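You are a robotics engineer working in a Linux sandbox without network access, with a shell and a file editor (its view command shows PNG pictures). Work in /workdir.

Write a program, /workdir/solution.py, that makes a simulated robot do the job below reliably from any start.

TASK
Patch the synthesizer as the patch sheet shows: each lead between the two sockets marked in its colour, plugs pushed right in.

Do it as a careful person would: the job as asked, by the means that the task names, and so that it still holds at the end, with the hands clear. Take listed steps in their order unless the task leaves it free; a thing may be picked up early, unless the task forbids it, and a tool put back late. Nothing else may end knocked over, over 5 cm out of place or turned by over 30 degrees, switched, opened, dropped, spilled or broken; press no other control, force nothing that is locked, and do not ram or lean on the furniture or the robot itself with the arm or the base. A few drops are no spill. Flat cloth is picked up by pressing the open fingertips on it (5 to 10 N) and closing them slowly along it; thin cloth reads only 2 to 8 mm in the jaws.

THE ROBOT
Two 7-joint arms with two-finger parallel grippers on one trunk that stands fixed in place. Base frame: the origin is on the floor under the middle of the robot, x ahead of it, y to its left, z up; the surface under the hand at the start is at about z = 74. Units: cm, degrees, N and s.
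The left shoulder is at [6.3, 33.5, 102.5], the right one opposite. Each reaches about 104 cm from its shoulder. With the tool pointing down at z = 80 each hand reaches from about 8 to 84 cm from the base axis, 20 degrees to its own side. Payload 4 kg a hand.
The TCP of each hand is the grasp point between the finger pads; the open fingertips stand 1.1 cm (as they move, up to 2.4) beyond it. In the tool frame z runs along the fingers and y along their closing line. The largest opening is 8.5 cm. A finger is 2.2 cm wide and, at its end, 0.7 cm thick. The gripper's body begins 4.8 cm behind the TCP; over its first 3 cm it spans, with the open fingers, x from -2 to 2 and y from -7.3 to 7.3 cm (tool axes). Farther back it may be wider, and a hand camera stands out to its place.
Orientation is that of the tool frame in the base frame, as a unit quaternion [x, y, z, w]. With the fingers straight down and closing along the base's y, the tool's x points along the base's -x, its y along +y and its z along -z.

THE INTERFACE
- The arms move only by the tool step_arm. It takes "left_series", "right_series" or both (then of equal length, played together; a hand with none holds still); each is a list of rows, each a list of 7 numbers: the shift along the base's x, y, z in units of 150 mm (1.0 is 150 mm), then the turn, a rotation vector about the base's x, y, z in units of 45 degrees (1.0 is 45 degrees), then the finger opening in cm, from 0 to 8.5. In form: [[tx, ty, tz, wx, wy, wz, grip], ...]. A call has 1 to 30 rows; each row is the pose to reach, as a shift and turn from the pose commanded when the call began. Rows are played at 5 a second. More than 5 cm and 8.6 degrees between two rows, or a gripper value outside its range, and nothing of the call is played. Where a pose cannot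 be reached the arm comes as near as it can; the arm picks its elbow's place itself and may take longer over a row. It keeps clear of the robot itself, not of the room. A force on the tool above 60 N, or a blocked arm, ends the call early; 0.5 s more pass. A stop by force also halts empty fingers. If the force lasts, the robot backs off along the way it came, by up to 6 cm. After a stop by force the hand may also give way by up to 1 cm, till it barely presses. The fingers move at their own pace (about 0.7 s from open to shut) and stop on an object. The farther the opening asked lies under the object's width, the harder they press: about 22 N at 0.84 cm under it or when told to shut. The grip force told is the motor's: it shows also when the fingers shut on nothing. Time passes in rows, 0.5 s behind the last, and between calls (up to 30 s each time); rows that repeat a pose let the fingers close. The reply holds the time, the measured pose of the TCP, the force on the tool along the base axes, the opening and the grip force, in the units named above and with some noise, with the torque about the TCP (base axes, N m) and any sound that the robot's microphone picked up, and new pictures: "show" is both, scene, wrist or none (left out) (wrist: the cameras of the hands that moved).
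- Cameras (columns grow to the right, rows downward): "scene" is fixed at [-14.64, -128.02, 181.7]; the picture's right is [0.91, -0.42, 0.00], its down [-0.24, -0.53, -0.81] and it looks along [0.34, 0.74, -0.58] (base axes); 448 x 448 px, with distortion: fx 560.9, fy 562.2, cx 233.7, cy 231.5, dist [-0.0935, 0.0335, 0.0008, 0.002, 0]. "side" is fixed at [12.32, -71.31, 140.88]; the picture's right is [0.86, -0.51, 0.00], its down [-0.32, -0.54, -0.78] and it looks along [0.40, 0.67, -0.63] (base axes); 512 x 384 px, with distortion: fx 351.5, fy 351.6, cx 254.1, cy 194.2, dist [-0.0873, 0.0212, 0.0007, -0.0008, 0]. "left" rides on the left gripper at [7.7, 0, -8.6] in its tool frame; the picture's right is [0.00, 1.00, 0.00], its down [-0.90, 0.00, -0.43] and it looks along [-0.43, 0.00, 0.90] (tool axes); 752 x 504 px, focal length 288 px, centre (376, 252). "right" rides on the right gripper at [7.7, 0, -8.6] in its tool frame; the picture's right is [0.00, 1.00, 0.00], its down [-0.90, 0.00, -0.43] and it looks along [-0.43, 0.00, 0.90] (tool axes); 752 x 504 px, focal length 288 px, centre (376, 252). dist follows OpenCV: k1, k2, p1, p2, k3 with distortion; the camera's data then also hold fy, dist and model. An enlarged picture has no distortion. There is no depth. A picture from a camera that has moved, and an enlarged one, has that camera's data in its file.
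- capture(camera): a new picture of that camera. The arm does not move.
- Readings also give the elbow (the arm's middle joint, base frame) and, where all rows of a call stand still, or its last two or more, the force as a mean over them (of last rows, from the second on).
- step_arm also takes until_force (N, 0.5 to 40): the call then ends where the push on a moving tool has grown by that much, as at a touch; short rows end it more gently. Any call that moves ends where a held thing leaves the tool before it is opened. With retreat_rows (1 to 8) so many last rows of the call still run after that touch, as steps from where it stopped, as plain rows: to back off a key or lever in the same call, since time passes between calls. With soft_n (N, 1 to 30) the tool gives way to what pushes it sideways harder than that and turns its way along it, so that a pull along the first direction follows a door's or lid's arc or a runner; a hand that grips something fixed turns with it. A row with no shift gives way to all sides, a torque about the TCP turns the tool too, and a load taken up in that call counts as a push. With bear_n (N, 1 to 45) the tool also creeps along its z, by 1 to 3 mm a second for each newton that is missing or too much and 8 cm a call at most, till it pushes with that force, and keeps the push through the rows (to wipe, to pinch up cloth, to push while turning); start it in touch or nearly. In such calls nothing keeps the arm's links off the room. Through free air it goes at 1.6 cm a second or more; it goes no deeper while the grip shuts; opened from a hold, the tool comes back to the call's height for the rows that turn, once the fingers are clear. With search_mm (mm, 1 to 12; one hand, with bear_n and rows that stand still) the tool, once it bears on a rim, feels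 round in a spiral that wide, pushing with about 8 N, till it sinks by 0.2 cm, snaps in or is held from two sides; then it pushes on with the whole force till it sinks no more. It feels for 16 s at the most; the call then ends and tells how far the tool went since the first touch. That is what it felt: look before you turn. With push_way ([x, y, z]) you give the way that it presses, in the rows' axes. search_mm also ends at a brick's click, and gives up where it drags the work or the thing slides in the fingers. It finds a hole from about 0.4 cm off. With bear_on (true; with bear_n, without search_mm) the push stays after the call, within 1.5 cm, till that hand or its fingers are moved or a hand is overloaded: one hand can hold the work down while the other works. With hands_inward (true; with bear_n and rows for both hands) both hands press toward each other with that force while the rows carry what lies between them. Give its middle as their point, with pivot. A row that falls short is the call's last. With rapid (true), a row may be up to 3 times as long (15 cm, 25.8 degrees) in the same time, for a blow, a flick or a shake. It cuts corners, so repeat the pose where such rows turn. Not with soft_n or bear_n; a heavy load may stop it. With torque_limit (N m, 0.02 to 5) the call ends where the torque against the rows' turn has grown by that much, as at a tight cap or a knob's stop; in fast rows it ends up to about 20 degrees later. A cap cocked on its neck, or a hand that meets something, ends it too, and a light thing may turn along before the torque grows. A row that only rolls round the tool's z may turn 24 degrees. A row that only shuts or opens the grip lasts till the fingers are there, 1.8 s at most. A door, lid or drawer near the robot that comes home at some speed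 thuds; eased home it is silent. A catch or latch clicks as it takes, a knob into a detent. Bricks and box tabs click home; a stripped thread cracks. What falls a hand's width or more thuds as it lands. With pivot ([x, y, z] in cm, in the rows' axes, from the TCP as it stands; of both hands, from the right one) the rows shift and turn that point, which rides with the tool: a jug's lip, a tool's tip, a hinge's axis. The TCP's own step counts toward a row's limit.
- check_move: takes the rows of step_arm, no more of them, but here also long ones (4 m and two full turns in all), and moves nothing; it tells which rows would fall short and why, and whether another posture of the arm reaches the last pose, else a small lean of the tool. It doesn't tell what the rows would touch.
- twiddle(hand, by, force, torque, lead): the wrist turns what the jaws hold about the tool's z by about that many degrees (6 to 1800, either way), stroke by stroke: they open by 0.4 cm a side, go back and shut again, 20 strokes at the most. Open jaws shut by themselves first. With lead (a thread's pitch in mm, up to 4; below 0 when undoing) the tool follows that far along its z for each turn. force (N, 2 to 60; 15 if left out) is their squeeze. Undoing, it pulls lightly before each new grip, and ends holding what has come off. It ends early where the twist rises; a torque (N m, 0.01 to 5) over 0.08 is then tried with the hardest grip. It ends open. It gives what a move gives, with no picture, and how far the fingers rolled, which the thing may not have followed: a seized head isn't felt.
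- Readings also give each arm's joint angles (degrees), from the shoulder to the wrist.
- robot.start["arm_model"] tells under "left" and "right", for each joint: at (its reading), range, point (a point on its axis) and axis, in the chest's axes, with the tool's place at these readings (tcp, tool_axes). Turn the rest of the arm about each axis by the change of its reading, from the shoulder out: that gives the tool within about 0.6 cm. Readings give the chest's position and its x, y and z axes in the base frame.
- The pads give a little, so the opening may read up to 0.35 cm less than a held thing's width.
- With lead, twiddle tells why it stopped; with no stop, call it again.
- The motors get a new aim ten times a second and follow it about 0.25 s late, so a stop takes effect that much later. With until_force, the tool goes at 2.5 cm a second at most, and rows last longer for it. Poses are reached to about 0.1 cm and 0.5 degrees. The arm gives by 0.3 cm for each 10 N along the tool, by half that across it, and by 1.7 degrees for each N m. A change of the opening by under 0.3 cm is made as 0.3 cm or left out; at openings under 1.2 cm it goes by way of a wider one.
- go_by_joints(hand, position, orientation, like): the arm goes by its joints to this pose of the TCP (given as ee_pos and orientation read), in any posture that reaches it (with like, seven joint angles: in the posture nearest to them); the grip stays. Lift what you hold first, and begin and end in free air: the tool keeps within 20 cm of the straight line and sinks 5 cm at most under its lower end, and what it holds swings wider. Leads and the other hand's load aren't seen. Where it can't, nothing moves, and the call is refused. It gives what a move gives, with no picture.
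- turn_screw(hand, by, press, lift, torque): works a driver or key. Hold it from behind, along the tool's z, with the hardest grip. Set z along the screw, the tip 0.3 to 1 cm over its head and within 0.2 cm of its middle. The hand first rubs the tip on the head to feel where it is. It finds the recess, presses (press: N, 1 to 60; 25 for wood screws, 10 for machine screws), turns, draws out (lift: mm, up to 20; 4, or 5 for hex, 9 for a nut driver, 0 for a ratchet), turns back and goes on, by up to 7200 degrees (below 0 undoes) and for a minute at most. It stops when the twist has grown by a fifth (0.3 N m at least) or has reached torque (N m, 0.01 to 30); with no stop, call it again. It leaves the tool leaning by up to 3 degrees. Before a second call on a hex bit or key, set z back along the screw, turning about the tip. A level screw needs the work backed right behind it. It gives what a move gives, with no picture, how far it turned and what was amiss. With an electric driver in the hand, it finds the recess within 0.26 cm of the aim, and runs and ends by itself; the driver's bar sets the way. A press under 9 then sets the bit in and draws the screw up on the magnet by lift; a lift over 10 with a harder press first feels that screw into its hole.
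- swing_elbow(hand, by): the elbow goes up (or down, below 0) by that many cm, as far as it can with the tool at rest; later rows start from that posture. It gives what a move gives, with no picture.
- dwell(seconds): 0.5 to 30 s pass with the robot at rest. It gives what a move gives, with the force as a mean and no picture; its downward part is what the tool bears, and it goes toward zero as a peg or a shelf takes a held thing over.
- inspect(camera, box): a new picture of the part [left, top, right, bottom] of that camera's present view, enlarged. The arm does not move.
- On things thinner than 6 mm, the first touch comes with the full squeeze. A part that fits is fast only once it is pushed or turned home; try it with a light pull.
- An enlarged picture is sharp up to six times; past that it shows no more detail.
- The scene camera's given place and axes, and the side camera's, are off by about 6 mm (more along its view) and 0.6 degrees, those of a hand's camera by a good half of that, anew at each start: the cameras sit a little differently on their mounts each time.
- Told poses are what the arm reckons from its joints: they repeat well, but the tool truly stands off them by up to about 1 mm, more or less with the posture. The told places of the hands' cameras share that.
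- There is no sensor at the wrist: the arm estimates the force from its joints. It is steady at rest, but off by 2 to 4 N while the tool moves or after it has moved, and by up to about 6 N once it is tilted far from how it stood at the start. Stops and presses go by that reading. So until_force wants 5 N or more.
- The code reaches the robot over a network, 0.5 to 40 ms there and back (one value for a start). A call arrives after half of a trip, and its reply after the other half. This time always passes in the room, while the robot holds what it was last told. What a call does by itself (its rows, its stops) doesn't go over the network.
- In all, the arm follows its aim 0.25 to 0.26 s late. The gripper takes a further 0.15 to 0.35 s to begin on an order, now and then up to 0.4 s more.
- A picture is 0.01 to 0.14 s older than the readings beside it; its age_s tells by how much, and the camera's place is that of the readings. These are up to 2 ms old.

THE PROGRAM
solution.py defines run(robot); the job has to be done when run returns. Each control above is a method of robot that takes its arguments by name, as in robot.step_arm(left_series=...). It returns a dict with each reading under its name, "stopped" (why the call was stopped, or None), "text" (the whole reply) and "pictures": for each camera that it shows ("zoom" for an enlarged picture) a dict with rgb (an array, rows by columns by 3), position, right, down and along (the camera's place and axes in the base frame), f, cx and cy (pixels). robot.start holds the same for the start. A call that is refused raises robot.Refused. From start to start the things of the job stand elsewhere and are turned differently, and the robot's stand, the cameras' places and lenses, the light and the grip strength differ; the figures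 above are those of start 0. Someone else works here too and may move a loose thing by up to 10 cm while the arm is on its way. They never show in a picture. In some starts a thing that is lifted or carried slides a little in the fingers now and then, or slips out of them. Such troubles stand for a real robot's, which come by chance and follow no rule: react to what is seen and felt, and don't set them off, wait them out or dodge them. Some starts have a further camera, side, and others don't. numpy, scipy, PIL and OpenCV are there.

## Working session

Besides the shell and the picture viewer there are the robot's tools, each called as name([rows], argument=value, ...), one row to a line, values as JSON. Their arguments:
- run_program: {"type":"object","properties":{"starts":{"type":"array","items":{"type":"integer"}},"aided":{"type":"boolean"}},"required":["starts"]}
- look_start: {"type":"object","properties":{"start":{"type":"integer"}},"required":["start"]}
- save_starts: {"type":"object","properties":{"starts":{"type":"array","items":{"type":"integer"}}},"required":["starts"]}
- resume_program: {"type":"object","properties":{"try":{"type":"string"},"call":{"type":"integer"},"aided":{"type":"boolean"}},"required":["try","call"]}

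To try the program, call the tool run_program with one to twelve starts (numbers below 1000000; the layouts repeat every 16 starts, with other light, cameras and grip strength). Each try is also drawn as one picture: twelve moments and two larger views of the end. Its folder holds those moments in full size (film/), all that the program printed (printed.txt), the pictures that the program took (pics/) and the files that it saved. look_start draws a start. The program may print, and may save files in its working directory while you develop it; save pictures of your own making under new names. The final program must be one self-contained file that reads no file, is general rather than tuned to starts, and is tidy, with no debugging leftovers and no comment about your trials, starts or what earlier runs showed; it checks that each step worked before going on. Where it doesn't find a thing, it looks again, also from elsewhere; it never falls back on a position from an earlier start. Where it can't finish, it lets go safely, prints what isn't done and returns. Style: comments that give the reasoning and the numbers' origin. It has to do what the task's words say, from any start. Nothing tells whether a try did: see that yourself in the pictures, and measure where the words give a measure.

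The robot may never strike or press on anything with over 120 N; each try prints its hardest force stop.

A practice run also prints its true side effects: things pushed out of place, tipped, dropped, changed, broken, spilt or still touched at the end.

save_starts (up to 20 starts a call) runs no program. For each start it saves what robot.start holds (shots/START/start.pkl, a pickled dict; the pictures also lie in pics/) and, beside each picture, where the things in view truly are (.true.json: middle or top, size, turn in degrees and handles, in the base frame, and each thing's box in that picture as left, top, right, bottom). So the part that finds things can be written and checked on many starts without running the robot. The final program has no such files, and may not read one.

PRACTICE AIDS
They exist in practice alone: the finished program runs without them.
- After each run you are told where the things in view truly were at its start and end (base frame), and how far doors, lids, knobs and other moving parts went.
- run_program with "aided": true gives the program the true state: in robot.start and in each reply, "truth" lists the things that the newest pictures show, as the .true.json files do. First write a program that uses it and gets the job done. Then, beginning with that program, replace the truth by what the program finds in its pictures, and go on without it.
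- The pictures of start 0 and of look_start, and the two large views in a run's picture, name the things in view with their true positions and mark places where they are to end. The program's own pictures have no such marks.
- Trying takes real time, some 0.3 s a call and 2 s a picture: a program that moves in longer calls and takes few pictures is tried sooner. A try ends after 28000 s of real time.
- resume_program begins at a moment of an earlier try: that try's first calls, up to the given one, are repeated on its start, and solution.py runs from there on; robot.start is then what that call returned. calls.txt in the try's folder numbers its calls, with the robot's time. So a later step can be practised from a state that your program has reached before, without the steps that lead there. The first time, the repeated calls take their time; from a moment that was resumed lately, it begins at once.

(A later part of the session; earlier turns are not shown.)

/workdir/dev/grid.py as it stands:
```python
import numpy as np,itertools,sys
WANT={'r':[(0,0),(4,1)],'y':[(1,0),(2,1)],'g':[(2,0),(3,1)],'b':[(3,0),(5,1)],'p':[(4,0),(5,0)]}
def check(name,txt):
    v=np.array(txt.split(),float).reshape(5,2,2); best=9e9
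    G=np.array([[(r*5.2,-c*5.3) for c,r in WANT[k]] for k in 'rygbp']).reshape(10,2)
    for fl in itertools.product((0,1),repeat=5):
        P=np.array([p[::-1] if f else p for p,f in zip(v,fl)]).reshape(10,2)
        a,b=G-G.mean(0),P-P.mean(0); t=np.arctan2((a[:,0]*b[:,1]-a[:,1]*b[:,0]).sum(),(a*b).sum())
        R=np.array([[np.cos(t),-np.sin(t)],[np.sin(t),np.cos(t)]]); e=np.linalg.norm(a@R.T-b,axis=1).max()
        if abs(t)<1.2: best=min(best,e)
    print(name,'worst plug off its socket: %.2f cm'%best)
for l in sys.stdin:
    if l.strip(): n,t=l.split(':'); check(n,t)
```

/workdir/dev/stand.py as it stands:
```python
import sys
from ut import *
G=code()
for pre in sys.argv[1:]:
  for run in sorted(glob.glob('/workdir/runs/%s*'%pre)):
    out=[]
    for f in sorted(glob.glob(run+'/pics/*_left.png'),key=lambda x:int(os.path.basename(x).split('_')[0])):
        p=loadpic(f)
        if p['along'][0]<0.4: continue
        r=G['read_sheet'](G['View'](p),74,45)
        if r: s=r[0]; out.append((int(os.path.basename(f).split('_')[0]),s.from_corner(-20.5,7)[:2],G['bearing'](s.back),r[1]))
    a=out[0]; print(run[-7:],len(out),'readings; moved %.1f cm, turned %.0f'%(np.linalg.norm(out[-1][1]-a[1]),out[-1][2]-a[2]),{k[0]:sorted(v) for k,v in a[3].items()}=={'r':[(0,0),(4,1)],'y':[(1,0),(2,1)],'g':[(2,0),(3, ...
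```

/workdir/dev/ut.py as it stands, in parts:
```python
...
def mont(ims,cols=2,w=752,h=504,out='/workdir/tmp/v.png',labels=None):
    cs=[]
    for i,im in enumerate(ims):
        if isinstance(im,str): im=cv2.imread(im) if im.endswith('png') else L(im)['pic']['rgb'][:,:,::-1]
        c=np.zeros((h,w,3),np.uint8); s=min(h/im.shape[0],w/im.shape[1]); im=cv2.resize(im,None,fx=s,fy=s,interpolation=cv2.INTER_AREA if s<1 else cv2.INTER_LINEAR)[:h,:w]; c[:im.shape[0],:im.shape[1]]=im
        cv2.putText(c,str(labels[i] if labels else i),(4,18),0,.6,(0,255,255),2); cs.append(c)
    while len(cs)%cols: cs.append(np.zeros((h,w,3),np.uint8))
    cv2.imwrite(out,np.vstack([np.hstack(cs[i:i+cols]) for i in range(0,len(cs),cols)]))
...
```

run_program(starts=[1612,32003,48000,100004,200005,300006,400010,500011,600011,700007,800009,900008])

```text
start 1612: the program ran to its end; ended at 1059 s after 467 calls; force stops 0; side effects: none; picture: runs/055_start1612/film.png
truly, at the start (base frame, cm): red patch lead middle [43.3, -32.6, 74.3]; red plug middle [33.5, -38.3, 74.7], turned -70.0 degrees; red plug middle [32.2, -34.6, 74.7], turned 110.0 degrees; yellow patch lead middle [48.7, -15.0, 74.4]; yellow plug middle [37.6, -17.0, 74.7], turned -90.0 degrees; yellow plug middle [37.6, -13.0, 74.7], turned 90.0 degrees; green patch lead middle [49.2, -10.3, 74.4]; green plug middle [38.1, -7.8, 74.7], turned -113.0 degrees; green plug middle [39.6, -4.2, 74.7], turned -114.0 degrees; blue patch lead middle [58.8, -40.2, 74.3]; blue plug middle [47.7, -42.2, 74.7], turned -90.0 degrees; blue plug middle [47.7, -38.2, 74.7], turned 90.0 degrees; purple patch lead middle [53.0, -21.3, 74.4]; purple plug middle [42.1, -24.2, 74.7], turned -85.0 degrees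; purple plug middle [41.7, -20.2, 74.7], turned 95.0 degrees; synthesizer amp knob middle [46.0, 3.9, 80.0], turned to 135.0 degrees (shut 0.0, open 270.0)
truly, at the end (base frame, cm): red patch lead middle [35.7, 20.1, 85.5]; red plug middle [36.2, 30.7, 79.9], turned -179.0 degrees; red plug middle [40.6, 9.4, 79.9], turned -44.0 degrees; yellow patch lead middle [42.4, 24.9, 86.1]; yellow plug middle [41.0, 20.0, 79.9], turned -21.0 degrees; yellow plug middle [36.0, 25.4, 79.9], turned -168.0 degrees; green patch lead middle [33.7, 17.2, 82.8]; green plug middle [35.8, 20.2, 79.9], turned 178.0 degrees; green plug middle [40.8, 14.7, 79.9], turned -6.0 degrees; blue patch lead middle [34.0, 9.5, 83.0]; blue plug middle [35.6, 14.8, 79.9], turned -176.0 degrees; blue plug middle [40.4, 4.1, 79.9], turned -34.0 degrees; purple patch lead middle [31.5, 8.2, 82.4]; purple plug middle [35.4, 9.6, 79.9], turned -177.0 degrees; purple plug middle [35.2, 4.2, 79.9], turned -59.0 degrees; synthesizer envelope knob middle [46.2, 9.2, 80.0], turned to 135.0 degrees (shut 0.0, open 270.0)
truly, parts that move: synthesizer amp knob turns from 0 (shut) to 270 (open) degrees: 135 at the start, 135 to 135 on the way, 135 at the end; synthesizer tone knob turns from 0 (shut) to 270 (open) degrees: 135 at the start, 135 to 135 on the way, 135 at the end; synthesizer filter knob turns from 0 (shut) to 270 (open) degrees: 135 at the start, 135 to 135 on the way, 135 at the end; synthesizer envelope knob turns from 0 (shut) to 270 (open) degrees: 135 at the start, 135 to 135 on the way, 135 at the end; synthesizer clock knob turns from 0 (shut) to 270 (open) degrees: 135 at the start, 135 to 135 on the way, 135 at the end; synthesizer wobble knob turns from 0 (shut) to 270 (open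) degrees: 135 at the start, 135 to 135 on the way, 135 at the end
Done: 5 leads are patched as the sheet shows.

start 32003: the program ran to its end; ended at 1096 s after 466 calls; force stops 0; side effects: none; picture: runs/055_start32003/film.png
truly, at the start (base frame, cm): red patch lead middle [44.5, -25.9, 74.3]; red plug middle [33.7, -29.8, 74.7], turned -84.0 degrees; red plug middle [33.3, -25.9, 74.7], turned 96.0 degrees; yellow patch lead middle [48.7, -5.2, 74.5]; yellow plug middle [37.6, -6.9, 74.7], turned -90.0 degrees; yellow plug middle [37.6, -3.0, 74.7], turned -90.0 degrees; green patch lead middle [58.0, -3.1, 74.3]; green plug middle [46.9, -4.9, 74.7], turned -91.0 degrees; green plug middle [46.9, -1.0, 74.7], turned 90.0 degrees; blue patch lead middle [53.7, -31.4, 74.3]; blue plug middle [42.6, -33.4, 74.7], turned -90.0 degrees; blue plug middle [42.7, -29.7, 74.7], turned 93.0 degrees; purple patch lead middle [48.7, -11.8, 74.3]; purple plug middle [37.6, -13.8, 74.7], turned -90.0 degrees; purple plug middle [37.6, -9.8, 74.7], turned 90.0 degrees; synthesizer amp knob middle [51.7, 17.3, 80.0], turned to 135.0 degrees (shut 0.0, open 270.0)
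truly, at the end (base frame, cm): red patch lead middle [39.3, 30.0, 87.4]; red plug middle [44.5, 20.0, 79.9], turned -20.0 degrees; red plug middle [31.6, 37.7, 79.9], turned -163.0 degrees; yellow patch lead middle [39.7, 34.4, 86.3]; yellow plug middle [40.5, 29.8, 79.9], turned 14.0 degrees; yellow plug middle [33.7, 32.8, 79.9], turned -176.0 degrees; green patch lead middle [41.5, 29.7, 86.7]; green plug middle [42.5, 24.9, 79.9], turned 8.0 degrees; green plug middle [35.7, 27.9, 79.9], turned -169.0 degrees; blue patch lead middle [44.4, 20.4, 88.1]; blue plug middle [46.5, 15.1, 79.9], turned -12.0 degrees; blue plug middle [37.7, 23.0, 79.9], turned -165.0 degrees; purple patch lead middle [43.9, 15.5, 89.0]; purple plug middle [41.7, 13.2, 79.9], turned -34.0 degrees; purple plug middle [39.7, 18.1, 79.9], turned -172.0 degrees; synthesizer filter knob middle [47.7, 27.1, 80.0], turned to 135.0 degrees (shut 0.0, open 270.0)
truly, parts that move: synthesizer amp knob turns from 0 (shut) to 270 (open) degrees: 135 at the start, 135 to 135 on the way, 135 at the end; synthesizer filter knob turns from 0 (shut) to 270 (open) degrees: 135 at the start, 135 to 135 on the way, 135 at the end; synthesizer envelope knob turns from 0 (shut) to 270 (open) degrees: 135 at the start, 135 to 135 on the way, 135 at the end; synthesizer tone knob turns from 0 (shut) to 270 (open) degrees: 135 at the start, 135 to 135 on the way, 135 at the end; synthesizer clock knob turns from 0 (shut) to 270 (open) degrees: 135 at the start, 135 to 135 on the way, 135 at the end; synthesizer wobble knob turns from 0 (shut) to 270 (open) degrees: 135 at the start, 135 to 135 on the way, 135 at the end
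Done: 5 leads are patched as the sheet shows.

start 48000: the program ran to its end; ended at 1062 s after 464 calls; force stops 0; side effects: none; picture: runs/055_start48000/film.png
truly, at the start (base frame, cm): red patch lead middle [54.5, -33.8, 74.4]; red plug middle [43.3, -35.6, 74.7], turned -92.0 degrees; red plug middle [43.5, -31.7, 74.7], turned 88.0 degrees; yellow patch lead middle [48.7, -15.0, 74.3]; yellow plug middle [37.6, -17.0, 74.7], turned -90.0 degrees; yellow plug middle [37.6, -13.0, 74.7], turned 90.0 degrees; green patch lead middle [45.9, -7.5, 74.3]; green plug middle [34.8, -9.7, 74.7], turned -89.0 degrees; green plug middle [34.7, -5.8, 74.7], turned 92.0 degrees; blue patch lead middle [52.6, -40.5, 74.3]; blue plug middle [41.6, -42.9, 74.7], turned -86.0 degrees; blue plug middle [41.4, -39.0, 74.7], turned 94.0 degrees; purple patch lead middle [55.0, -20.9, 74.3]; purple plug middle [44.4, -24.6, 74.7], turned -81.0 degrees; purple plug middle [43.7, -20.7, 74.7], turned 99.0 degrees; synthesizer amp knob middle [46.8, 5.2, 80.0], turned to 135.0 degrees (shut 0.0, open 270.0)
truly, at the end (base frame, cm): red patch lead middle [44.2, 22.4, 88.5]; red plug middle [43.0, 11.9, 79.9], turned -67.0 degrees; red plug middle [44.1, 33.7, 79.9], turned -160.0 degrees; yellow patch lead middle [39.9, 25.6, 83.0]; yellow plug middle [42.6, 28.7, 79.9], turned -168.0 degrees; yellow plug middle [46.0, 22.1, 79.9], turned -35.0 degrees; green patch lead middle [46.9, 20.9, 87.8]; green plug middle [44.5, 17.0, 79.9], turned -35.0 degrees; green plug middle [41.1, 23.6, 79.9], turned -162.0 degrees; blue patch lead middle [36.6, 13.2, 83.0]; blue plug middle [39.5, 18.5, 79.9], turned -171.0 degrees; blue plug middle [41.4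, 6.8, 79.9], turned -55.0 degrees; purple patch lead middle [33.9, 12.2, 82.6]; purple plug middle [38.0, 13.4, 79.9], turned -165.0 degrees; purple plug middle [36.5, 8.4, 79.9], turned -84.0 degrees; synthesizer filter knob middle [49.9, 15.4, 80.0], turned to 135.0 degrees (shut 0.0, open 270.0)
truly, parts that move: synthesizer amp knob turns from 0 (shut) to 270 (open) degrees: 135 at the start, 135 to 135 on the way, 135 at the end; synthesizer tone knob turns from 0 (shut) to 270 (open) degrees: 135 at the start, 135 to 135 on the way, 135 at the end; synthesizer filter knob turns from 0 (shut) to 270 (open) degrees: 135 at the start, 135 to 135 on the way, 135 at the end; synthesizer envelope knob turns from 0 (shut) to 270 (open) degrees: 135 at the start, 135 to 135 on the way, 135 at the end; synthesizer clock knob turns from 0 (shut) to 270 (open) degrees: 135 at the start, 135 to 135 on the way, 135 at the end; synthesizer wobble knob turns from 0 (shut) to 270 (open) degrees: 135 at the start, 135 to 135 on the way, 135 at the end
Done: 5 leads are patched as the sheet shows.

start 100004: the program ran to its end; ended at 1054 s after 457 calls; force stops 0; side effects: none; picture: runs/055_start100004/film.png
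truly, at the start (base frame, cm): red patch lead middle [49.3, -28.0, 74.3]; red plug middle [38.4, -31.1, 74.7], turned -85.0 degrees; red plug middle [38.0, -27.1, 74.7], turned 96.0 degrees; yellow patch lead middle [48.7, -9.9, 74.3]; yellow plug middle [37.6, -12.0, 74.7], turned -90.0 degrees; yellow plug middle [37.6, -8.0, 74.7], turned 90.0 degrees; green patch lead middle [48.7, -0.1, 74.3]; green plug middle [37.5, -1.2, 74.7], turned -95.0 degrees; green plug middle [37.8, 2.7, 74.7], turned 86.0 degrees; blue patch lead middle [53.7, -36.4, 74.3]; blue plug middle [42.6, -38.4, 74.7], turned -90.0 degrees; blue plug middle [42.6, -34.4, 74.7], turned 90.0 degrees; purple patch lead middle [48.4, -16.7, 74.3]; purple plug middle [37.4, -19.0, 74.7], turned -88.0 degrees; purple plug middle [37.2, -15.0, 74.7], turned 92.0 degrees; synthesizer amp knob middle [44.1, 11.0, 80.0], turned to 135.0 degrees (shut 0.0, open 270.0)
truly, at the end (base frame, cm): red patch lead middle [38.7, 29.6, 84.4]; red plug middle [42.9, 39.6, 79.9], turned -178.0 degrees; red plug middle [40.6, 17.9, 79.9], turned -62.0 degrees; yellow patch lead middle [38.2, 31.7, 83.0]; yellow plug middle [41.1, 34.6, 79.9], turned -177.0 degrees; yellow plug middle [44.2, 27.9, 79.9], turned -25.0 degrees; green patch lead middle [36.7, 27.3, 82.5]; green plug middle [39.3, 29.6, 79.9], turned -175.0 degrees; green plug middle [42.4, 22.9, 79.9], turned -35.0 degrees; blue patch lead middle [42.1, 18.1, 87.6]; blue plug middle [38.8, 12.9, 79.9], turned -51.0 degrees; blue plug middle [37.5, 24.7, 79.9], turned -170.0 degrees; purple patch lead middle [37.0, 14.6, 89.3]; purple plug middle [33.9, 14.7, 79.9], turned -82.0 degrees; purple plug middle [35.7, 19.7, 79.9], turned -167.0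 degrees; synthesizer filter knob middle [47.7, 21.0, 80.0], turned to 135.0 degrees (shut 0.0, open 270.0)
truly, parts that move: synthesizer amp knob turns from 0 (shut) to 270 (open) degrees: 135 at the start, 135 to 135 on the way, 135 at the end; synthesizer filter knob turns from 0 (shut) to 270 (open) degrees: 135 at the start, 135 to 135 on the way, 135 at the end; synthesizer envelope knob turns from 0 (shut) to 270 (open) degrees: 135 at the start, 135 to 135 on the way, 135 at the end; synthesizer tone knob turns from 0 (shut) to 270 (open) degrees: 135 at the start, 135 to 135 on the way, 135 at the end; synthesizer clock knob turns from 0 (shut) to 270 (open) degrees: 135 at the start, 135 to 135 on the way, 135 at the end; synthesizer wobble knob turns from 0 (shut) to 270 (open) degrees: 135 at the start, 135 to 135 on the way, 135 at the end
Done: 5 leads are patched as the sheet shows.

start 200005: the program ran to its end; ended at 1088 s after 464 calls; force stops 0; side effects: none; picture: runs/055_start200005/film.png
truly, at the start (base frame, cm): red patch lead middle [47.5, -20.1, 74.3]; red plug middle [36.2, -20.5, 74.7], turned -100.0 degrees; red plug middle [36.9, -16.6, 74.7], turned 80.0 degrees; yellow patch lead middle [43.7, 0.1, 74.3]; yellow plug middle [32.6, -2.0, 74.7], turned -90.0 degrees; yellow plug middle [32.6, 2.0, 74.7], turned 90.0 degrees; green patch lead middle [51.7, 10.4, 74.3]; green plug middle [41.4, 5.8, 74.7], turned -76.0 degrees; green plug middle [40.4, 9.6, 74.7], turned 105.0 degrees; blue patch lead middle [48.7, -26.8, 74.4]; blue plug middle [37.6, -28.4, 74.7], turned -90.0 degrees; blue plug middle [37.6, -24.4, 74.7], turned 90.0 degrees; purple patch lead middle [43.7, -6.8, 74.3]; purple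 plug middle [32.6, -8.8, 74.7], turned -90.0 degrees; purple plug middle [32.6, -4.8, 74.7], turned 90.0 degrees; synthesizer amp knob middle [47.3, 23.1, 80.0], turned to 135.0 degrees (shut 0.0, open 270.0)
truly, at the end (base frame, cm): red patch lead middle [30.8, 33.1, 84.7]; red plug middle [26.8, 43.0, 79.9], turned -170.0 degrees; red plug middle [40.1, 25.7, 79.9], turned -10.0 degrees; yellow patch lead middle [28.8, 37.8, 84.5]; yellow plug middle [35.8, 35.4, 79.9], turned 15.0 degrees; yellow plug middle [28.9, 38.1, 79.9], turned -171.0 degrees; green patch lead middle [29.9, 31.4, 82.8]; green plug middle [31.0, 33.3, 79.9], turned 176.0 degrees; green plug middle [37.9, 30.5, 79.9], turned 10.0 degrees; blue patch lead middle [40.3, 27.4, 87.1]; blue plug middle [42.2, 20.8, 79.9], turned -23.0 degrees; blue plug middle [33.2, 28.4, 79.9], turned -161.0 degrees; purple patch lead middle [39.7, 21.3, 89.0]; purple plug middle [37.4, 18.7, 79.9], turned -38.0 degrees; purple plug middle [35.3, 23.6, 79.9], turned -167.0 degrees; synthesizer envelope knob middle [45.2, 27.9, 80.0], turned to 135.0 degrees (shut 0.0, open 270.0)
truly, parts that move: synthesizer amp knob turns from 0 (shut) to 270 (open) degrees: 135 at the start, 135 to 135 on the way, 135 at the end; synthesizer filter knob turns from 0 (shut) to 270 (open) degrees: 135 at the start, 135 to 135 on the way, 135 at the end; synthesizer tone knob turns from 0 (shut) to 270 (open) degrees: 135 at the start, 135 to 135 on the way, 135 at the end; synthesizer envelope knob turns from 0 (shut) to 270 (open) degrees: 135 at the start, 135 to 135 on the way, 135 at the end; synthesizer clock knob turns from 0 (shut) to 270 (open) degrees: 135 at the start, 135 to 135 on the way, 135 at the end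; synthesizer wobble knob turns from 0 (shut) to 270 (open) degrees: 135 at the start, 135 to 135 on the way, 135 at the end
Done: 5 leads are patched as the sheet shows.

start 300006: the program ran to its end; ended at 1071 s after 462 calls; force stops 0; side effects: none; picture: runs/055_start300006/film.png
truly, at the start (base frame, cm): red patch lead middle [37.5, -26.9, 74.3]; red plug middle [26.9, -30.8, 74.7], turned -80.0 degrees; red plug middle [26.2, -26.9, 74.7], turned 100.0 degrees; yellow patch lead middle [43.7, -10.0, 74.3]; yellow plug middle [32.6, -12.0, 74.7], turned -90.0 degrees; yellow plug middle [32.6, -8.0, 74.7], turned 90.0 degrees; green patch lead middle [49.7, -2.7, 74.3]; green plug middle [38.5, -4.1, 74.7], turned -93.0 degrees; green plug middle [38.7, -0.2, 74.7], turned 88.0 degrees; blue patch lead middle [51.1, -36.4, 74.3]; blue plug middle [39.9, -37.8, 74.7], turned -93.0 degrees; blue plug middle [40.0, -33.9, 74.7], turned 88.0 degrees; purple patch lead middle [44.2, -17.6, 74.3]; purple plug middle [33.0, -19.3, 74.7], turned -92.0 degrees; purple plug middle [33.1, -15.3, 74.7], turned 89.0 degrees; synthesizer amp knob middle [46.9, 7.4, 80.0], turned to 135.0 degrees (shut 0.0, open 270.0)
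truly, at the end (base frame, cm): red patch lead middle [41.6, 23.3, 88.1]; red plug middle [41.9, 13.3, 79.9], turned -65.0 degrees; red plug middle [38.9, 34.9, 79.9], turned -157.0 degrees; yellow patch lead middle [44.5, 29.3, 85.0]; yellow plug middle [43.0, 23.8, 79.9], turned -21.0 degrees; yellow plug middle [38.4, 29.6, 79.9], turned -171.0 degrees; green patch lead middle [35.6, 21.0, 83.0]; green plug middle [37.8, 24.3, 79.9], turned -174.0 degrees; green plug middle [42.4, 18.5, 79.9], turned -19.0 degrees; blue patch lead middle [35.4, 13.9, 83.0]; blue plug middle [37.3, 19.1, 79.9], turned 177.0 degrees; blue plug middle [41.4, 8.0, 79.9], turned -40.0 degrees; purple patch lead middle [32.8, 12.8, 82.4]; purple plug middle [36.7, 13.8, 79.9], turned 178.0 degrees; purple plug middle [36.2, 8.5, 79.9], turned -65.0 degrees; synthesizer filter knob middle [48.0, 17.9, 80.0], turned to 135.0 degrees (shut 0.0, open 270.0)
truly, parts that move: synthesizer amp knob turns from 0 (shut) to 270 (open) degrees: 135 at the start, 135 to 135 on the way, 135 at the end; synthesizer tone knob turns from 0 (shut) to 270 (open) degrees: 135 at the start, 135 to 135 on the way, 135 at the end; synthesizer filter knob turns from 0 (shut) to 270 (open) degrees: 135 at the start, 135 to 135 on the way, 135 at the end; synthesizer envelope knob turns from 0 (shut) to 270 (open) degrees: 135 at the start, 135 to 135 on the way, 135 at the end; synthesizer clock knob turns from 0 (shut) to 270 (open) degrees: 135 at the start, 135 to 135 on the way, 135 at the end; synthesizer wobble knob turns from 0 (shut) to 270 (open) degrees: 135 at the start, 135 to 135 on the way, 135 at the end
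Done: 5 leads are patched as the sheet shows.

start 400010: the program ran to its end; ended at 1104 s after 475 calls; force stops 0; side effects: none; picture: runs/055_start400010/film.png
truly, at the start (base frame, cm): red patch lead middle [44.4, -18.1, 74.3]; red plug middle [33.3, -20.5, 74.7], turned -90.0 degrees; red plug middle [33.3, -16.5, 74.7], turned 91.0 degrees; yellow patch lead middle [43.7, -0.2, 74.3]; yellow plug middle [32.6, -2.0, 74.7], turned -90.0 degrees; yellow plug middle [32.6, 2.0, 74.7], turned 90.0 degrees; green patch lead middle [45.8, 6.2, 74.4]; green plug middle [34.5, 5.4, 74.7], turned -98.0 degrees; green plug middle [35.0, 9.3, 74.7], turned 82.0 degrees; blue patch lead middle [49.2, -24.0, 74.4]; blue plug middle [38.9, -28.6, 74.7], turned -75.0 degrees; blue plug middle [37.9, -24.8, 74.7], turned 105.0 degrees; purple patch lead middle [43.7, -6.9, 74.3]; purple plug middle [32.6, -8.8, 74.7], turned -90.0 degrees; purple plug middle [32.6, -4.8, 74.7], turned 90.0 degrees; synthesizer amp knob middle [49.4, 19.9, 80.0], turned to 135.0 degrees (shut 0.0, open 270.0)
truly, at the end (base frame, cm): red patch lead middle [36.1, 33.5, 85.0]; red plug middle [34.4, 44.2, 79.9], turned -170.0 degrees; red plug middle [43.0, 24.2, 79.9], turned -31.0 degrees; yellow patch lead middle [41.5, 39.5, 86.8]; yellow plug middle [41.3, 34.6, 79.9], turned -14.0 degrees; yellow plug middle [35.3, 39.0, 79.9], turned -165.0 degrees; green patch lead middle [34.6, 30.7, 82.8]; green plug middle [36.1, 33.7, 79.9], turned -172.0 degrees; green plug middle [42.1, 29.4, 79.9], turned 2.0 degrees; blue patch lead middle [43.9, 25.7, 86.7]; blue plug middle [43.9, 18.9, 79.9], turned -30.0 degrees; blue plug middle [37.0, 28.5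, 79.9], turned -168.0 degrees; purple patch lead middle [41.6, 19.8, 89.1]; purple plug middle [38.8, 18.1, 79.9], turned -55.0 degrees; purple plug middle [37.9, 23.3, 79.9], turned -166.0 degrees; synthesizer envelope knob middle [48.6, 25.1, 80.0], turned to 135.0 degrees (shut 0.0, open 270.0)
truly, parts that move: synthesizer amp knob turns from 0 (shut) to 270 (open) degrees: 135 at the start, 135 to 135 on the way, 135 at the end; synthesizer envelope knob turns from 0 (shut) to 270 (open) degrees: 135 at the start, 135 to 135 on the way, 135 at the end; synthesizer filter knob turns from 0 (shut) to 270 (open) degrees: 135 at the start, 135 to 135 on the way, 135 at the end; synthesizer tone knob turns from 0 (shut) to 270 (open) degrees: 135 at the start, 135 to 135 on the way, 135 at the end; synthesizer clock knob turns from 0 (shut) to 270 (open) degrees: 135 at the start, 135 to 135 on the way, 135 at the end; synthesizer wobble knob turns from 0 (shut) to 270 (open) degrees: 135 at the start, 135 to 135 on the way, 135 at the end
Done: 5 leads are patched as the sheet shows.

start 500011: the program ran to its end; ended at 1720 s after 735 calls; force stops 0; side effects: none; picture: runs/055_start500011/film.png
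truly, at the start (base frame, cm): red patch lead middle [60.8, -34.8, 74.3]; red plug middle [49.5, -35.7, 74.7], turned -97.0 degrees; red plug middle [50.0, -31.8, 74.7], turned 83.0 degrees; yellow patch lead middle [58.7, -15.0, 74.3]; yellow plug middle [47.6, -17.0, 74.7], turned -90.0 degrees; yellow plug middle [47.6, -13.0, 74.7], turned 90.0 degrees; green patch lead middle [71.1, -10.5, 74.5]; green plug middle [60.0, -10.4, 74.7], turned -96.0 degrees; green plug middle [60.4, -6.5, 74.7], turned 84.0 degrees; blue patch lead middle [63.7, -41.6, 74.4]; blue plug middle [52.6, -43.4, 74.7], turned -90.0 degrees; blue plug middle [52.6, -39.4, 74.7], turned 90.0 degrees; purple patch lead middle [60.5, -22.9, 74.3]; purple plug middle [49.3, -24.2, 74.7], turned -94.0 degrees; purple plug middle [49.5, -20.2, 74.7], turned 87.0 degrees; synthesizer amp knob middle [58.2, 3.7, 80.0], turned to 135.0 degrees (shut 0.0, open 270.0)
truly, at the end (base frame, cm): red patch lead middle [53.0, 20.0, 86.2]; red plug middle [52.7, 9.0, 79.9], turned -42.0 degrees; red plug middle [47.8, 30.3, 79.9], turned -169.0 degrees; yellow patch lead middle [45.8, 21.7, 82.9]; yellow plug middle [47.7, 25.0, 79.9], turned -175.0 degrees; yellow plug middle [52.8, 19.6, 79.9], turned -15.0 degrees; green patch lead middle [47.5, 14.7, 82.8]; green plug middle [52.8, 14.3, 79.9], turned 161.0 degrees; green plug middle [47.7, 19.7, 79.9], turned 31.0 degrees; blue patch lead middle [53.1, 10.1, 88.0]; blue plug middle [52.6, 3.7, 80.0], turned -35.0 degrees; blue plug middle [47.6, 14.4, 79.9], turned -172.0 degrees; purple patch lead middle [43.8, 7.7, 82.3]; purple plug middle [47.5, 9.1, 79.9], turned -172.0 degrees; purple plug middle [47.5, 3.8, 79.9], turned -62.0 degrees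; synthesizer clock knob middle [58.6, 30.2, 80.0], turned to 135.0 degrees (shut 0.0, open 270.0)
truly, parts that move: synthesizer amp knob turns from 0 (shut) to 270 (open) degrees: 135 at the start, 135 to 135 on the way, 135 at the end; synthesizer tone knob turns from 0 (shut) to 270 (open) degrees: 135 at the start, 135 to 135 on the way, 135 at the end; synthesizer filter knob turns from 0 (shut) to 270 (open) degrees: 135 at the start, 135 to 135 on the way, 135 at the end; synthesizer envelope knob turns from 0 (shut) to 270 (open) degrees: 135 at the start, 135 to 135 on the way, 135 at the end; synthesizer clock knob turns from 0 (shut) to 270 (open) degrees: 135 at the start, 135 to 135 on the way, 135 at the end; synthesizer wobble knob turns from 0 (shut) to 270 (open) degrees: 135 at the start, 135 to 135 on the way, 135 at the end
Setback: green catch: the free plug was not seen hanging.
Setback: green catch: the free plug was not seen hanging.
Setback: green catch: the free plug hangs askew.
Setback: green catch: the fingers missed the pin.
Setback: green catch: the fingers missed the pin.
Setback: green catch: the fingers missed the pin.
Done: 5 leads are patched as the sheet shows.

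start 600011: the program ran to its end; ended at 1327 s after 559 calls; force stops 0; side effects: none; picture: runs/055_start600011/film.png
truly, at the start (base frame, cm): red patch lead middle [60.8, -34.8, 74.3]; red plug middle [49.5, -35.7, 74.7], turned -97.0 degrees; red plug middle [50.0, -31.8, 74.7], turned 83.0 degrees; yellow patch lead middle [58.7, -15.0, 74.3]; yellow plug middle [47.6, -17.0, 74.7], turned -90.0 degrees; yellow plug middle [47.6, -13.0, 74.7], turned 90.0 degrees; green patch lead middle [71.1, -10.5, 74.5]; green plug middle [60.0, -10.4, 74.7], turned -96.0 degrees; green plug middle [60.4, -6.5, 74.7], turned 84.0 degrees; blue patch lead middle [63.7, -41.6, 74.4]; blue plug middle [52.6, -43.4, 74.7], turned -90.0 degrees; blue plug middle [52.6, -39.4, 74.7], turned 90.0 degrees; purple patch lead middle [60.5, -22.9, 74.3]; purple plug middle [49.3, -24.2, 74.7], turned -94.0 degrees; purple plug middle [49.5, -20.2, 74.7], turned 87.0 degrees; synthesizer amp knob middle [58.2, 3.7, 80.0], turned to 135.0 degrees (shut 0.0, open 270.0)
truly, at the end (base frame, cm): red patch lead middle [52.3, 19.3, 87.8]; red plug middle [52.7, 9.1, 79.9], turned -46.0 degrees; red plug middle [47.8, 30.3, 79.9], turned -168.0 degrees; yellow patch lead middle [45.8, 21.6, 83.0]; yellow plug middle [47.7, 25.0, 79.9], turned -173.0 degrees; yellow plug middle [52.8, 19.6, 79.9], turned -16.0 degrees; green patch lead middle [46.6, 18.2, 84.5]; green plug middle [52.8, 14.3, 79.9], turned 150.0 degrees; green plug middle [47.7, 19.7, 79.9], turned -132.0 degrees; blue patch lead middle [52.6, 8.8, 86.7]; blue plug middle [52.6, 3.7, 79.9], turned -37.0 degrees; blue plug middle [47.6, 14.4, 79.9], turned -171.0 degrees; purple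 patch lead middle [43.8, 7.7, 82.3]; purple plug middle [47.5, 9.1, 79.9], turned -173.0 degrees; purple plug middle [47.4, 3.8, 79.9], turned -62.0 degrees; synthesizer envelope knob middle [58.3, 9.0, 80.0], turned to 135.0 degrees (shut 0.0, open 270.0)
truly, parts that move: synthesizer amp knob turns from 0 (shut) to 270 (open) degrees: 135 at the start, 135 to 135 on the way, 135 at the end; synthesizer tone knob turns from 0 (shut) to 270 (open) degrees: 135 at the start, 135 to 135 on the way, 135 at the end; synthesizer filter knob turns from 0 (shut) to 270 (open) degrees: 135 at the start, 135 to 135 on the way, 135 at the end; synthesizer envelope knob turns from 0 (shut) to 270 (open) degrees: 135 at the start, 135 to 135 on the way, 135 at the end; synthesizer clock knob turns from 0 (shut) to 270 (open) degrees: 135 at the start, 135 to 135 on the way, 135 at the end; synthesizer wobble knob turns from 0 (shut) to 270 (open) degrees: 135 at the start, 135 to 135 on the way, 135 at the end
Setback: green catch: the free plug was not seen hanging.
Done: 5 leads are patched as the sheet shows.

start 700007: the program ran to its end; ended at 1272 s after 528 calls; force stops 0; side effects: none; picture: runs/055_start700007/film.png
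truly, at the start (base frame, cm): red patch lead middle [48.8, -18.4, 74.3]; red plug middle [37.7, -20.5, 74.7], turned -90.0 degrees; red plug middle [37.7, -16.5, 74.7], turned 91.0 degrees; yellow patch lead middle [43.7, 0.0, 74.3]; yellow plug middle [32.6, -2.0, 74.7], turned -90.0 degrees; yellow plug middle [32.6, 2.0, 74.7], turned 90.0 degrees; green patch lead middle [53.9, 12.3, 74.4]; green plug middle [43.2, 8.1, 74.7], turned -79.0 degrees; green plug middle [42.5, 12.0, 74.7], turned 101.0 degrees; blue patch lead middle [49.2, -25.8, 74.3]; blue plug middle [38.1, -27.5, 74.7], turned -91.0 degrees; blue plug middle [38.1, -23.6, 74.7], turned 89.0 degrees; purple patch lead middle [45.2, -7.4, 74.3]; purple plug middle [34.1, -9.5, 74.7], turned -90.0 degrees; purple plug middle [34.1, -5.5, 74.7], turned 91.0 degrees; synthesizer amp knob middle [45.3, 21.1, 80.0], turned to 135.0 degrees (shut 0.0, open 270.0)
truly, at the end (base frame, cm): red patch lead middle [37.7, 38.7, 85.6]; red plug middle [39.6, 49.2, 79.9], turned -173.0 degrees; red plug middle [40.8, 27.4, 79.9], turned -55.0 degrees; yellow patch lead middle [36.2, 40.8, 83.0]; yellow plug middle [38.6, 44.0, 79.9], turned -176.0 degrees; yellow plug middle [42.7, 37.8, 79.9], turned -21.0 degrees; green patch lead middle [35.6, 33.5, 82.3]; green plug middle [37.6, 38.8, 79.9], turned -159.0 degrees; green plug middle [41.7, 32.6, 79.9], turned 27.0 degrees; blue patch lead middle [34.3, 28.2, 83.0]; blue plug middle [36.6, 33.6, 79.9], turned -172.0 degrees; blue plug middle [39.8, 22.2, 79.9], turned -44.0 degrees; purple patch lead middle [38.2, 23.4, 88.7]; purple plug middle [34.7, 23.1, 79.9], turned -67.0 degrees; purple plug middle [35.7, 28.3, 79.9], turned -174.0 degrees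; synthesizer amp knob middle [45.3, 21.1, 80.0], turned to 135.0 degrees (shut 0.0, open 270.0)
truly, parts that move: synthesizer amp knob turns from 0 (shut) to 270 (open) degrees: 135 at the start, 135 to 135 on the way, 135 at the end; synthesizer filter knob turns from 0 (shut) to 270 (open) degrees: 135 at the start, 135 to 135 on the way, 135 at the end; synthesizer envelope knob turns from 0 (shut) to 270 (open) degrees: 135 at the start, 135 to 135 on the way, 135 at the end; synthesizer tone knob turns from 0 (shut) to 270 (open) degrees: 135 at the start, 135 to 135 on the way, 135 at the end; synthesizer clock knob turns from 0 (shut) to 270 (open) degrees: 135 at the start, 135 to 135 on the way, 135 at the end; synthesizer wobble knob turns from 0 (shut) to 270 (open) degrees: 135 at the start, 135 to 135 on the way, 135 at the end
Done: 5 leads are patched as the sheet shows.

start 800009: the program ran to its end; ended at 1199 s after 502 calls; force stops 0; side effects: none; picture: runs/055_start800009/film.png
truly, at the start (base frame, cm): red patch lead middle [50.5, -33.8, 74.3]; red plug middle [39.4, -35.7, 74.7], turned -91.0 degrees; red plug middle [39.4, -31.7, 74.7], turned 90.0 degrees; yellow patch lead middle [48.7, -14.9, 74.3]; yellow plug middle [37.6, -17.0, 74.7], turned -90.0 degrees; yellow plug middle [37.6, -13.0, 74.7], turned 90.0 degrees; green patch lead middle [60.7, -4.7, 74.3]; green plug middle [49.9, -7.9, 74.7], turned -83.0 degrees; green plug middle [49.4, -4.0, 74.7], turned 98.0 degrees; blue patch lead middle [53.7, -41.4, 74.3]; blue plug middle [42.6, -43.4, 74.7], turned -90.0 degrees; blue plug middle [42.6, -39.4, 74.7], turned 90.0 degrees; purple patch lead middle [48.7, -21.8, 74.3]; purple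 plug middle [37.6, -23.8, 74.7], turned -90.0 degrees; purple plug middle [37.6, -19.8, 74.7], turned 90.0 degrees; synthesizer amp knob middle [52.4, 8.9, 80.0], turned to 135.0 degrees (shut 0.0, open 270.0)
truly, at the end (base frame, cm): red patch lead middle [37.3, 20.8, 84.9]; red plug middle [34.1, 31.0, 79.9], turned -178.0 degrees; red plug middle [45.4, 12.3, 79.9], turned -23.0 degrees; yellow patch lead middle [34.4, 23.1, 83.3]; yellow plug middle [35.7, 25.9, 79.9], turned 178.0 degrees; yellow plug middle [42.2, 22.4, 79.9], turned 11.0 degrees; green patch lead middle [36.0, 18.6, 82.8]; green plug middle [37.3, 20.9, 79.9], turned 180.0 degrees; green plug middle [43.8, 17.4, 79.9], turned 3.0 degrees; blue patch lead middle [45.9, 13.9, 87.1]; blue plug middle [47.0, 7.3, 79.9], turned -10.0 degrees; blue plug middle [38.9, 15.8, 79.9], turned -174.0 degrees; purple patch lead middle [45.0, 7.9, 88.5]; purple plug middle [42.1, 5.7, 79.9], turned -37.0 degrees; purple plug middle [40.5, 10.7, 79.9], turned -174.0 degrees; synthesizer envelope knob middle [50.8, 14.0, 80.0], turned to 135.0 degrees (shut 0.0, open 270.0)
truly, parts that move: synthesizer amp knob turns from 0 (shut) to 270 (open) degrees: 135 at the start, 135 to 135 on the way, 135 at the end; synthesizer tone knob turns from 0 (shut) to 270 (open) degrees: 135 at the start, 135 to 135 on the way, 135 at the end; synthesizer filter knob turns from 0 (shut) to 270 (open) degrees: 135 at the start, 135 to 135 on the way, 135 at the end; synthesizer envelope knob turns from 0 (shut) to 270 (open) degrees: 135 at the start, 135 to 135 on the way, 135 at the end; synthesizer clock knob turns from 0 (shut) to 270 (open) degrees: 135 at the start, 135 to 135 on the way, 135 at the end;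 synthesizer wobble knob turns from 0 (shut) to 270 (open) degrees: 135 at the start, 135 to 135 on the way, 135 at the end
Done: 5 leads are patched as the sheet shows.

start 900008: the program ran to its end; ended at 1124 s after 483 calls; force stops 0; side effects: none; picture: runs/055_start900008/film.png
truly, at the start (base frame, cm): red patch lead middle [54.0, -32.2, 74.3]; red plug middle [43.0, -29.8, 74.7], turned -117.0 degrees; red plug middle [44.5, -26.1, 74.7], turned 68.0 degrees; yellow patch lead middle [43.7, -10.0, 74.3]; yellow plug middle [32.6, -12.0, 74.7], turned -90.0 degrees; yellow plug middle [32.6, -8.0, 74.7], turned 90.0 degrees; green patch lead middle [40.5, 4.2, 74.3]; green plug middle [31.8, -3.1, 74.7], turned -58.0 degrees; green plug middle [29.8, 0.2, 74.7], turned 122.0 degrees; blue patch lead middle [40.4, -32.3, 74.3]; blue plug middle [31.2, -38.8, 74.7], turned -65.0 degrees; blue plug middle [29.5, -35.2, 74.7], turned 116.0 degrees; purple patch lead middle [44.4, -17.8, 74.3]; purple plug middle [33.2, -19.4, 74.7], turned -93.0 degrees; purple plug middle [33.4, -15.4, 74.7], turned 88.0 degrees; synthesizer amp knob middle [48.5, 12.8, 80.1], turned to 135.0 degrees (shut 0.0, open 270.0)
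truly, at the end (base frame, cm): red patch lead middle [37.5, 26.3, 87.6]; red plug middle [41.7, 16.4, 79.9], turned -36.0 degrees; red plug middle [31.0, 35.4, 79.9], turned -169.0 degrees; yellow patch lead middle [38.7, 31.4, 86.3]; yellow plug middle [38.9, 26.6, 79.9], turned 1.0 degrees; yellow plug middle [32.4, 30.3, 79.9], turned -169.0 degrees; green patch lead middle [33.3, 21.8, 84.0]; green plug middle [33.9, 25.2, 79.9], turned -95.0 degrees; green plug middle [40.3, 21.5, 79.9], turned 61.0 degrees; blue patch lead middle [40.9, 16.5, 88.3]; blue plug middle [43.2, 11.3, 79.9], turned -24.0 degrees; blue plug middle [35.3, 20.1, 79.9], turned -163.0 degrees; purple patch lead middle [40.2, 11.9, 89.4]; purple plug middle [38.2, 9.9, 79.9], turned -41.0 degrees; purple plug middle [36.7, 15.0, 79.9], turned -171.0 degrees; synthesizer amp knob middle [48.6, 12.8, 80.0], turned to 135.0 degrees (shut 0.0, open 270.0)
truly, parts that move: synthesizer amp knob turns from 0 (shut) to 270 (open) degrees: 135 at the start, 135 to 135 on the way, 135 at the end; synthesizer filter knob turns from 0 (shut) to 270 (open) degrees: 135 at the start, 135 to 135 on the way, 135 at the end; synthesizer tone knob turns from 0 (shut) to 270 (open) degrees: 135 at the start, 135 to 135 on the way, 135 at the end; synthesizer envelope knob turns from 0 (shut) to 270 (open) degrees: 135 at the start, 135 to 135 on the way, 135 at the end; synthesizer clock knob turns from 0 (shut) to 270 (open) degrees: 135 at the start, 135 to 135 on the way, 135 at the end; synthesizer wobble knob turns from 0 (shut) to 270 (open) degrees: 135 at the start, 135 to 135 on the way, 135 at the end
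Setback: green hand_over_first: the plug has turned too far in the fingers.
Setback: purple catch: the free plug was not seen hanging.
Done: 5 leads are patched as the sheet shows.
```

```bash
cd /workdir/dev; python3 grid.py <<'E'
1612: 36.2 30.7 40.6 9.4 41.0 20.0 36.0 25.4 35.8 20.2 40.8 14.7 35.6 14.8 40.4 4.1 35.4 9.6 35.2 4.2
32003: 44.5 20.0 31.6 37.7 40.5 29.8 33.7 32.8 42.5 24.9 35.7 27.9 46.5 15.1 37.7 23.0 41.7 13.2 39.7 18.1
48000: 43.0 11.9 44.1 33.7 42.6 28.7 46.0 22.1 44.5 17.0 41.1 23.6 39.5 18.5 41.4 6.8 38.0 13.4 36.5 8.4
100004: 42.9 39.6 40.6 17.9 41.1 34.6 44.2 27.9 39.3 29.6 42.4 22.9 38.8 12.9 37.5 24.7 33.9 14.7 35.7 19.7
200005: 26.8 43.0 40.1 25.7 35.8 35.4 28.9 38.1 31.0 33.3 37.9 30.5 42.2 20.8 33.2 28.4 37.4 18.7 35.3 23.6
300006: 41.9 13.3 38.9 34.9 43.0 23.8 38.4 29.6 37.8 24.3 42.4 18.5 37.3 19.1 41.4 8.0 36.7 13.8 36.2 8.5
400010: 34.4 44.2 43.0 24.2 41.3 34.6 35.3 39.0 36.1 33.7 42.1 29.4 43.9 18.9 37.0 28.5 38.8 18.1 37.9 23.3
500011: 52.7 9.0 47.8 30.3 47.7 25.0 52.8 19.6 52.8 14.3 47.7 19.7 52.6 3.7 47.6 14.4 47.5 9.1 47.5 3.8
600011: 52.7 9.1 47.8 30.3 47.7 25.0 52.8 19.6 52.8 14.3 47.7 19.7 52.6 3.7 47.6 14.4 47.5 9.1 47.4 3.8
700007: 39.6 49.2 40.8 27.4 38.6 44.0 42.7 37.8 37.6 38.8 41.7 32.6 36.6 33.6 39.8 22.2 34.7 23.1 35.7 28.3
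800009: 34.1 31.0 45.4 12.3 35.7 25.9 42.2 22.4 37.3 20.9 43.8 17.4 47.0 7.3 38.9 15.8 42.1 5.7 40.5 10.7
900008: 41.7 16.4 31.0 35.4 38.9 26.6 32.4 30.3 33.9 25.2 40.3 21.5 43.2 11.3 35.3 20.1 38.2 9.9 36.7 15.0
E
python3 stand.py 055; ls ../runs/055_start500011/pics/*.png | xargs -n1 basename | tr '\n' ' '; python3 - <<'E'
from ut import *
fs=sorted(glob.glob('../runs/055_start500011/pics/*.png'))
mont(fs[-4:],cols=2,w=800,h=560,labels=[os.path.basename(f)[:-4] for f in fs[-4:]])
E
```

```text
1612 worst plug off its socket: 0.07 cm
32003 worst plug off its socket: 0.07 cm
48000 worst plug off its socket: 0.07 cm
100004 worst plug off its socket: 0.04 cm
200005 worst plug off its socket: 0.05 cm
300006 worst plug off its socket: 0.06 cm
400010 worst plug off its socket: 0.06 cm
500011 worst plug off its socket: 0.06 cm
600011 worst plug off its socket: 0.07 cm
700007 worst plug off its socket: 0.06 cm
800009 worst plug off its socket: 0.06 cm
900008 worst plug off its socket: 0.04 cm
t100004 1 readings; moved 0.0 cm, turned 0 True
art1612 1 readings; moved 0.0 cm, turned 0 True
t200005 1 readings; moved 0.0 cm, turned 0 True
t300006 1 readings; moved 0.0 cm, turned 0 True
rt32003 2 readings; moved 0.1 cm, turned -0 True
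t400010 1 readings; moved 0.0 cm, turned 0 True
rt48000 1 readings; moved 0.0 cm, turned 0 True
t500011 4 readings; moved 1.1 cm, turned 5 True
t600011 4 readings; moved 0.8 cm, turned 4 True
t700007 4 readings; moved 0.9 cm, turned 6 True
t800009 3 readings; moved 0.0 cm, turned 0 True
t900008 1 readings; moved 0.0 cm, turned 0 True
000_left.png 000_right.png 000_scene.png 000_side.png 009_left.png 011_left.png 028_left.png 030_left.png 034_left.png 036_left.png 042_right.png 044_right.png 046_right.png 049_right.png 056_zoom.png 059_zoom.png 075_zoom.png 077_zoom.png 091_zoom.png 093_zoom.png 101_left.png 102_zoom.png 104_zoom.png 122_zoom.png 124_zoom.png 135_left.png 136_zoom.png 138_zoom.png 153_right.png 158_left.png 164_right.png 170_zoom.png 172_zoom.png 231_left.png 238_left.png 243_right.png 249_zoom.png 251_zoom.png 263_zoom.png 265_zoom.png 278_zoom.png 280_zoom.png 283_zoom.png 285_zoom.png 295_zoom.png 297_zoom.png 305_zoom.png 307_zoom.png 310_zoom.png 312_zoom.png 319_zoom.png 321_zoom.png 336_right.png 339_zoom.png 341_zoom.png 351_zoom.png 353_zoom.png 365_zoom.png 367_zoom.png 372_zoom.png 374_zoom.png 391_zoom.png 393_zoom.png 398_zoom.png 400_zoom.png 418_zoom.png 420_zoom.png 426_zoom.png 428_zoom.png 451_right.png 454_zoom.png 456_zoom.png 464_zoom.png 466_zoom.png 478_zoom.png 480_zoom.png 483_zoom.png 485_zoom.png 491_left.png 492_zoom.png 495_zoom.png 496_left.png 509_zoom.png 511_zoom.png 520_left.png 521_zoom.png 523_zoom.png 536_right.png 540_zoom.png 542_zoom.png 554_zoom.png 556_zoom.png 567_zoom.png 569_zoom.png 575_left.png 576_zoom.png 580_zoom.png 592_zoom.png 594_zoom.png 603_left.png 604_zoom.png 606_zoom.png 619_right.png 624_zoom.png 626_zoom.png 635_zoom.png 637_zoom.png 648_zoom.png 650_zoom.png 656_left.png 657_zoom.png 660_zoom.png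 675_zoom.png 677_zoom.png 686_left.png 687_zoom.png 689_zoom.png 701_right.png 706_zoom.png 708_zoom.png 719_zoom.png 721_zoom.png 732_zoom.png 734_zoom.png 741_left.png 742_zoom.png 744_zoom.png 745_left.png 759_zoom.png 761_zoom.png 770_left.png 771_zoom.png 773_zoom.png 785_left.png 787_left.png 788_zoom.png 790_left.png 791_zoom.png 796_left.png 797_zoom.png 
```

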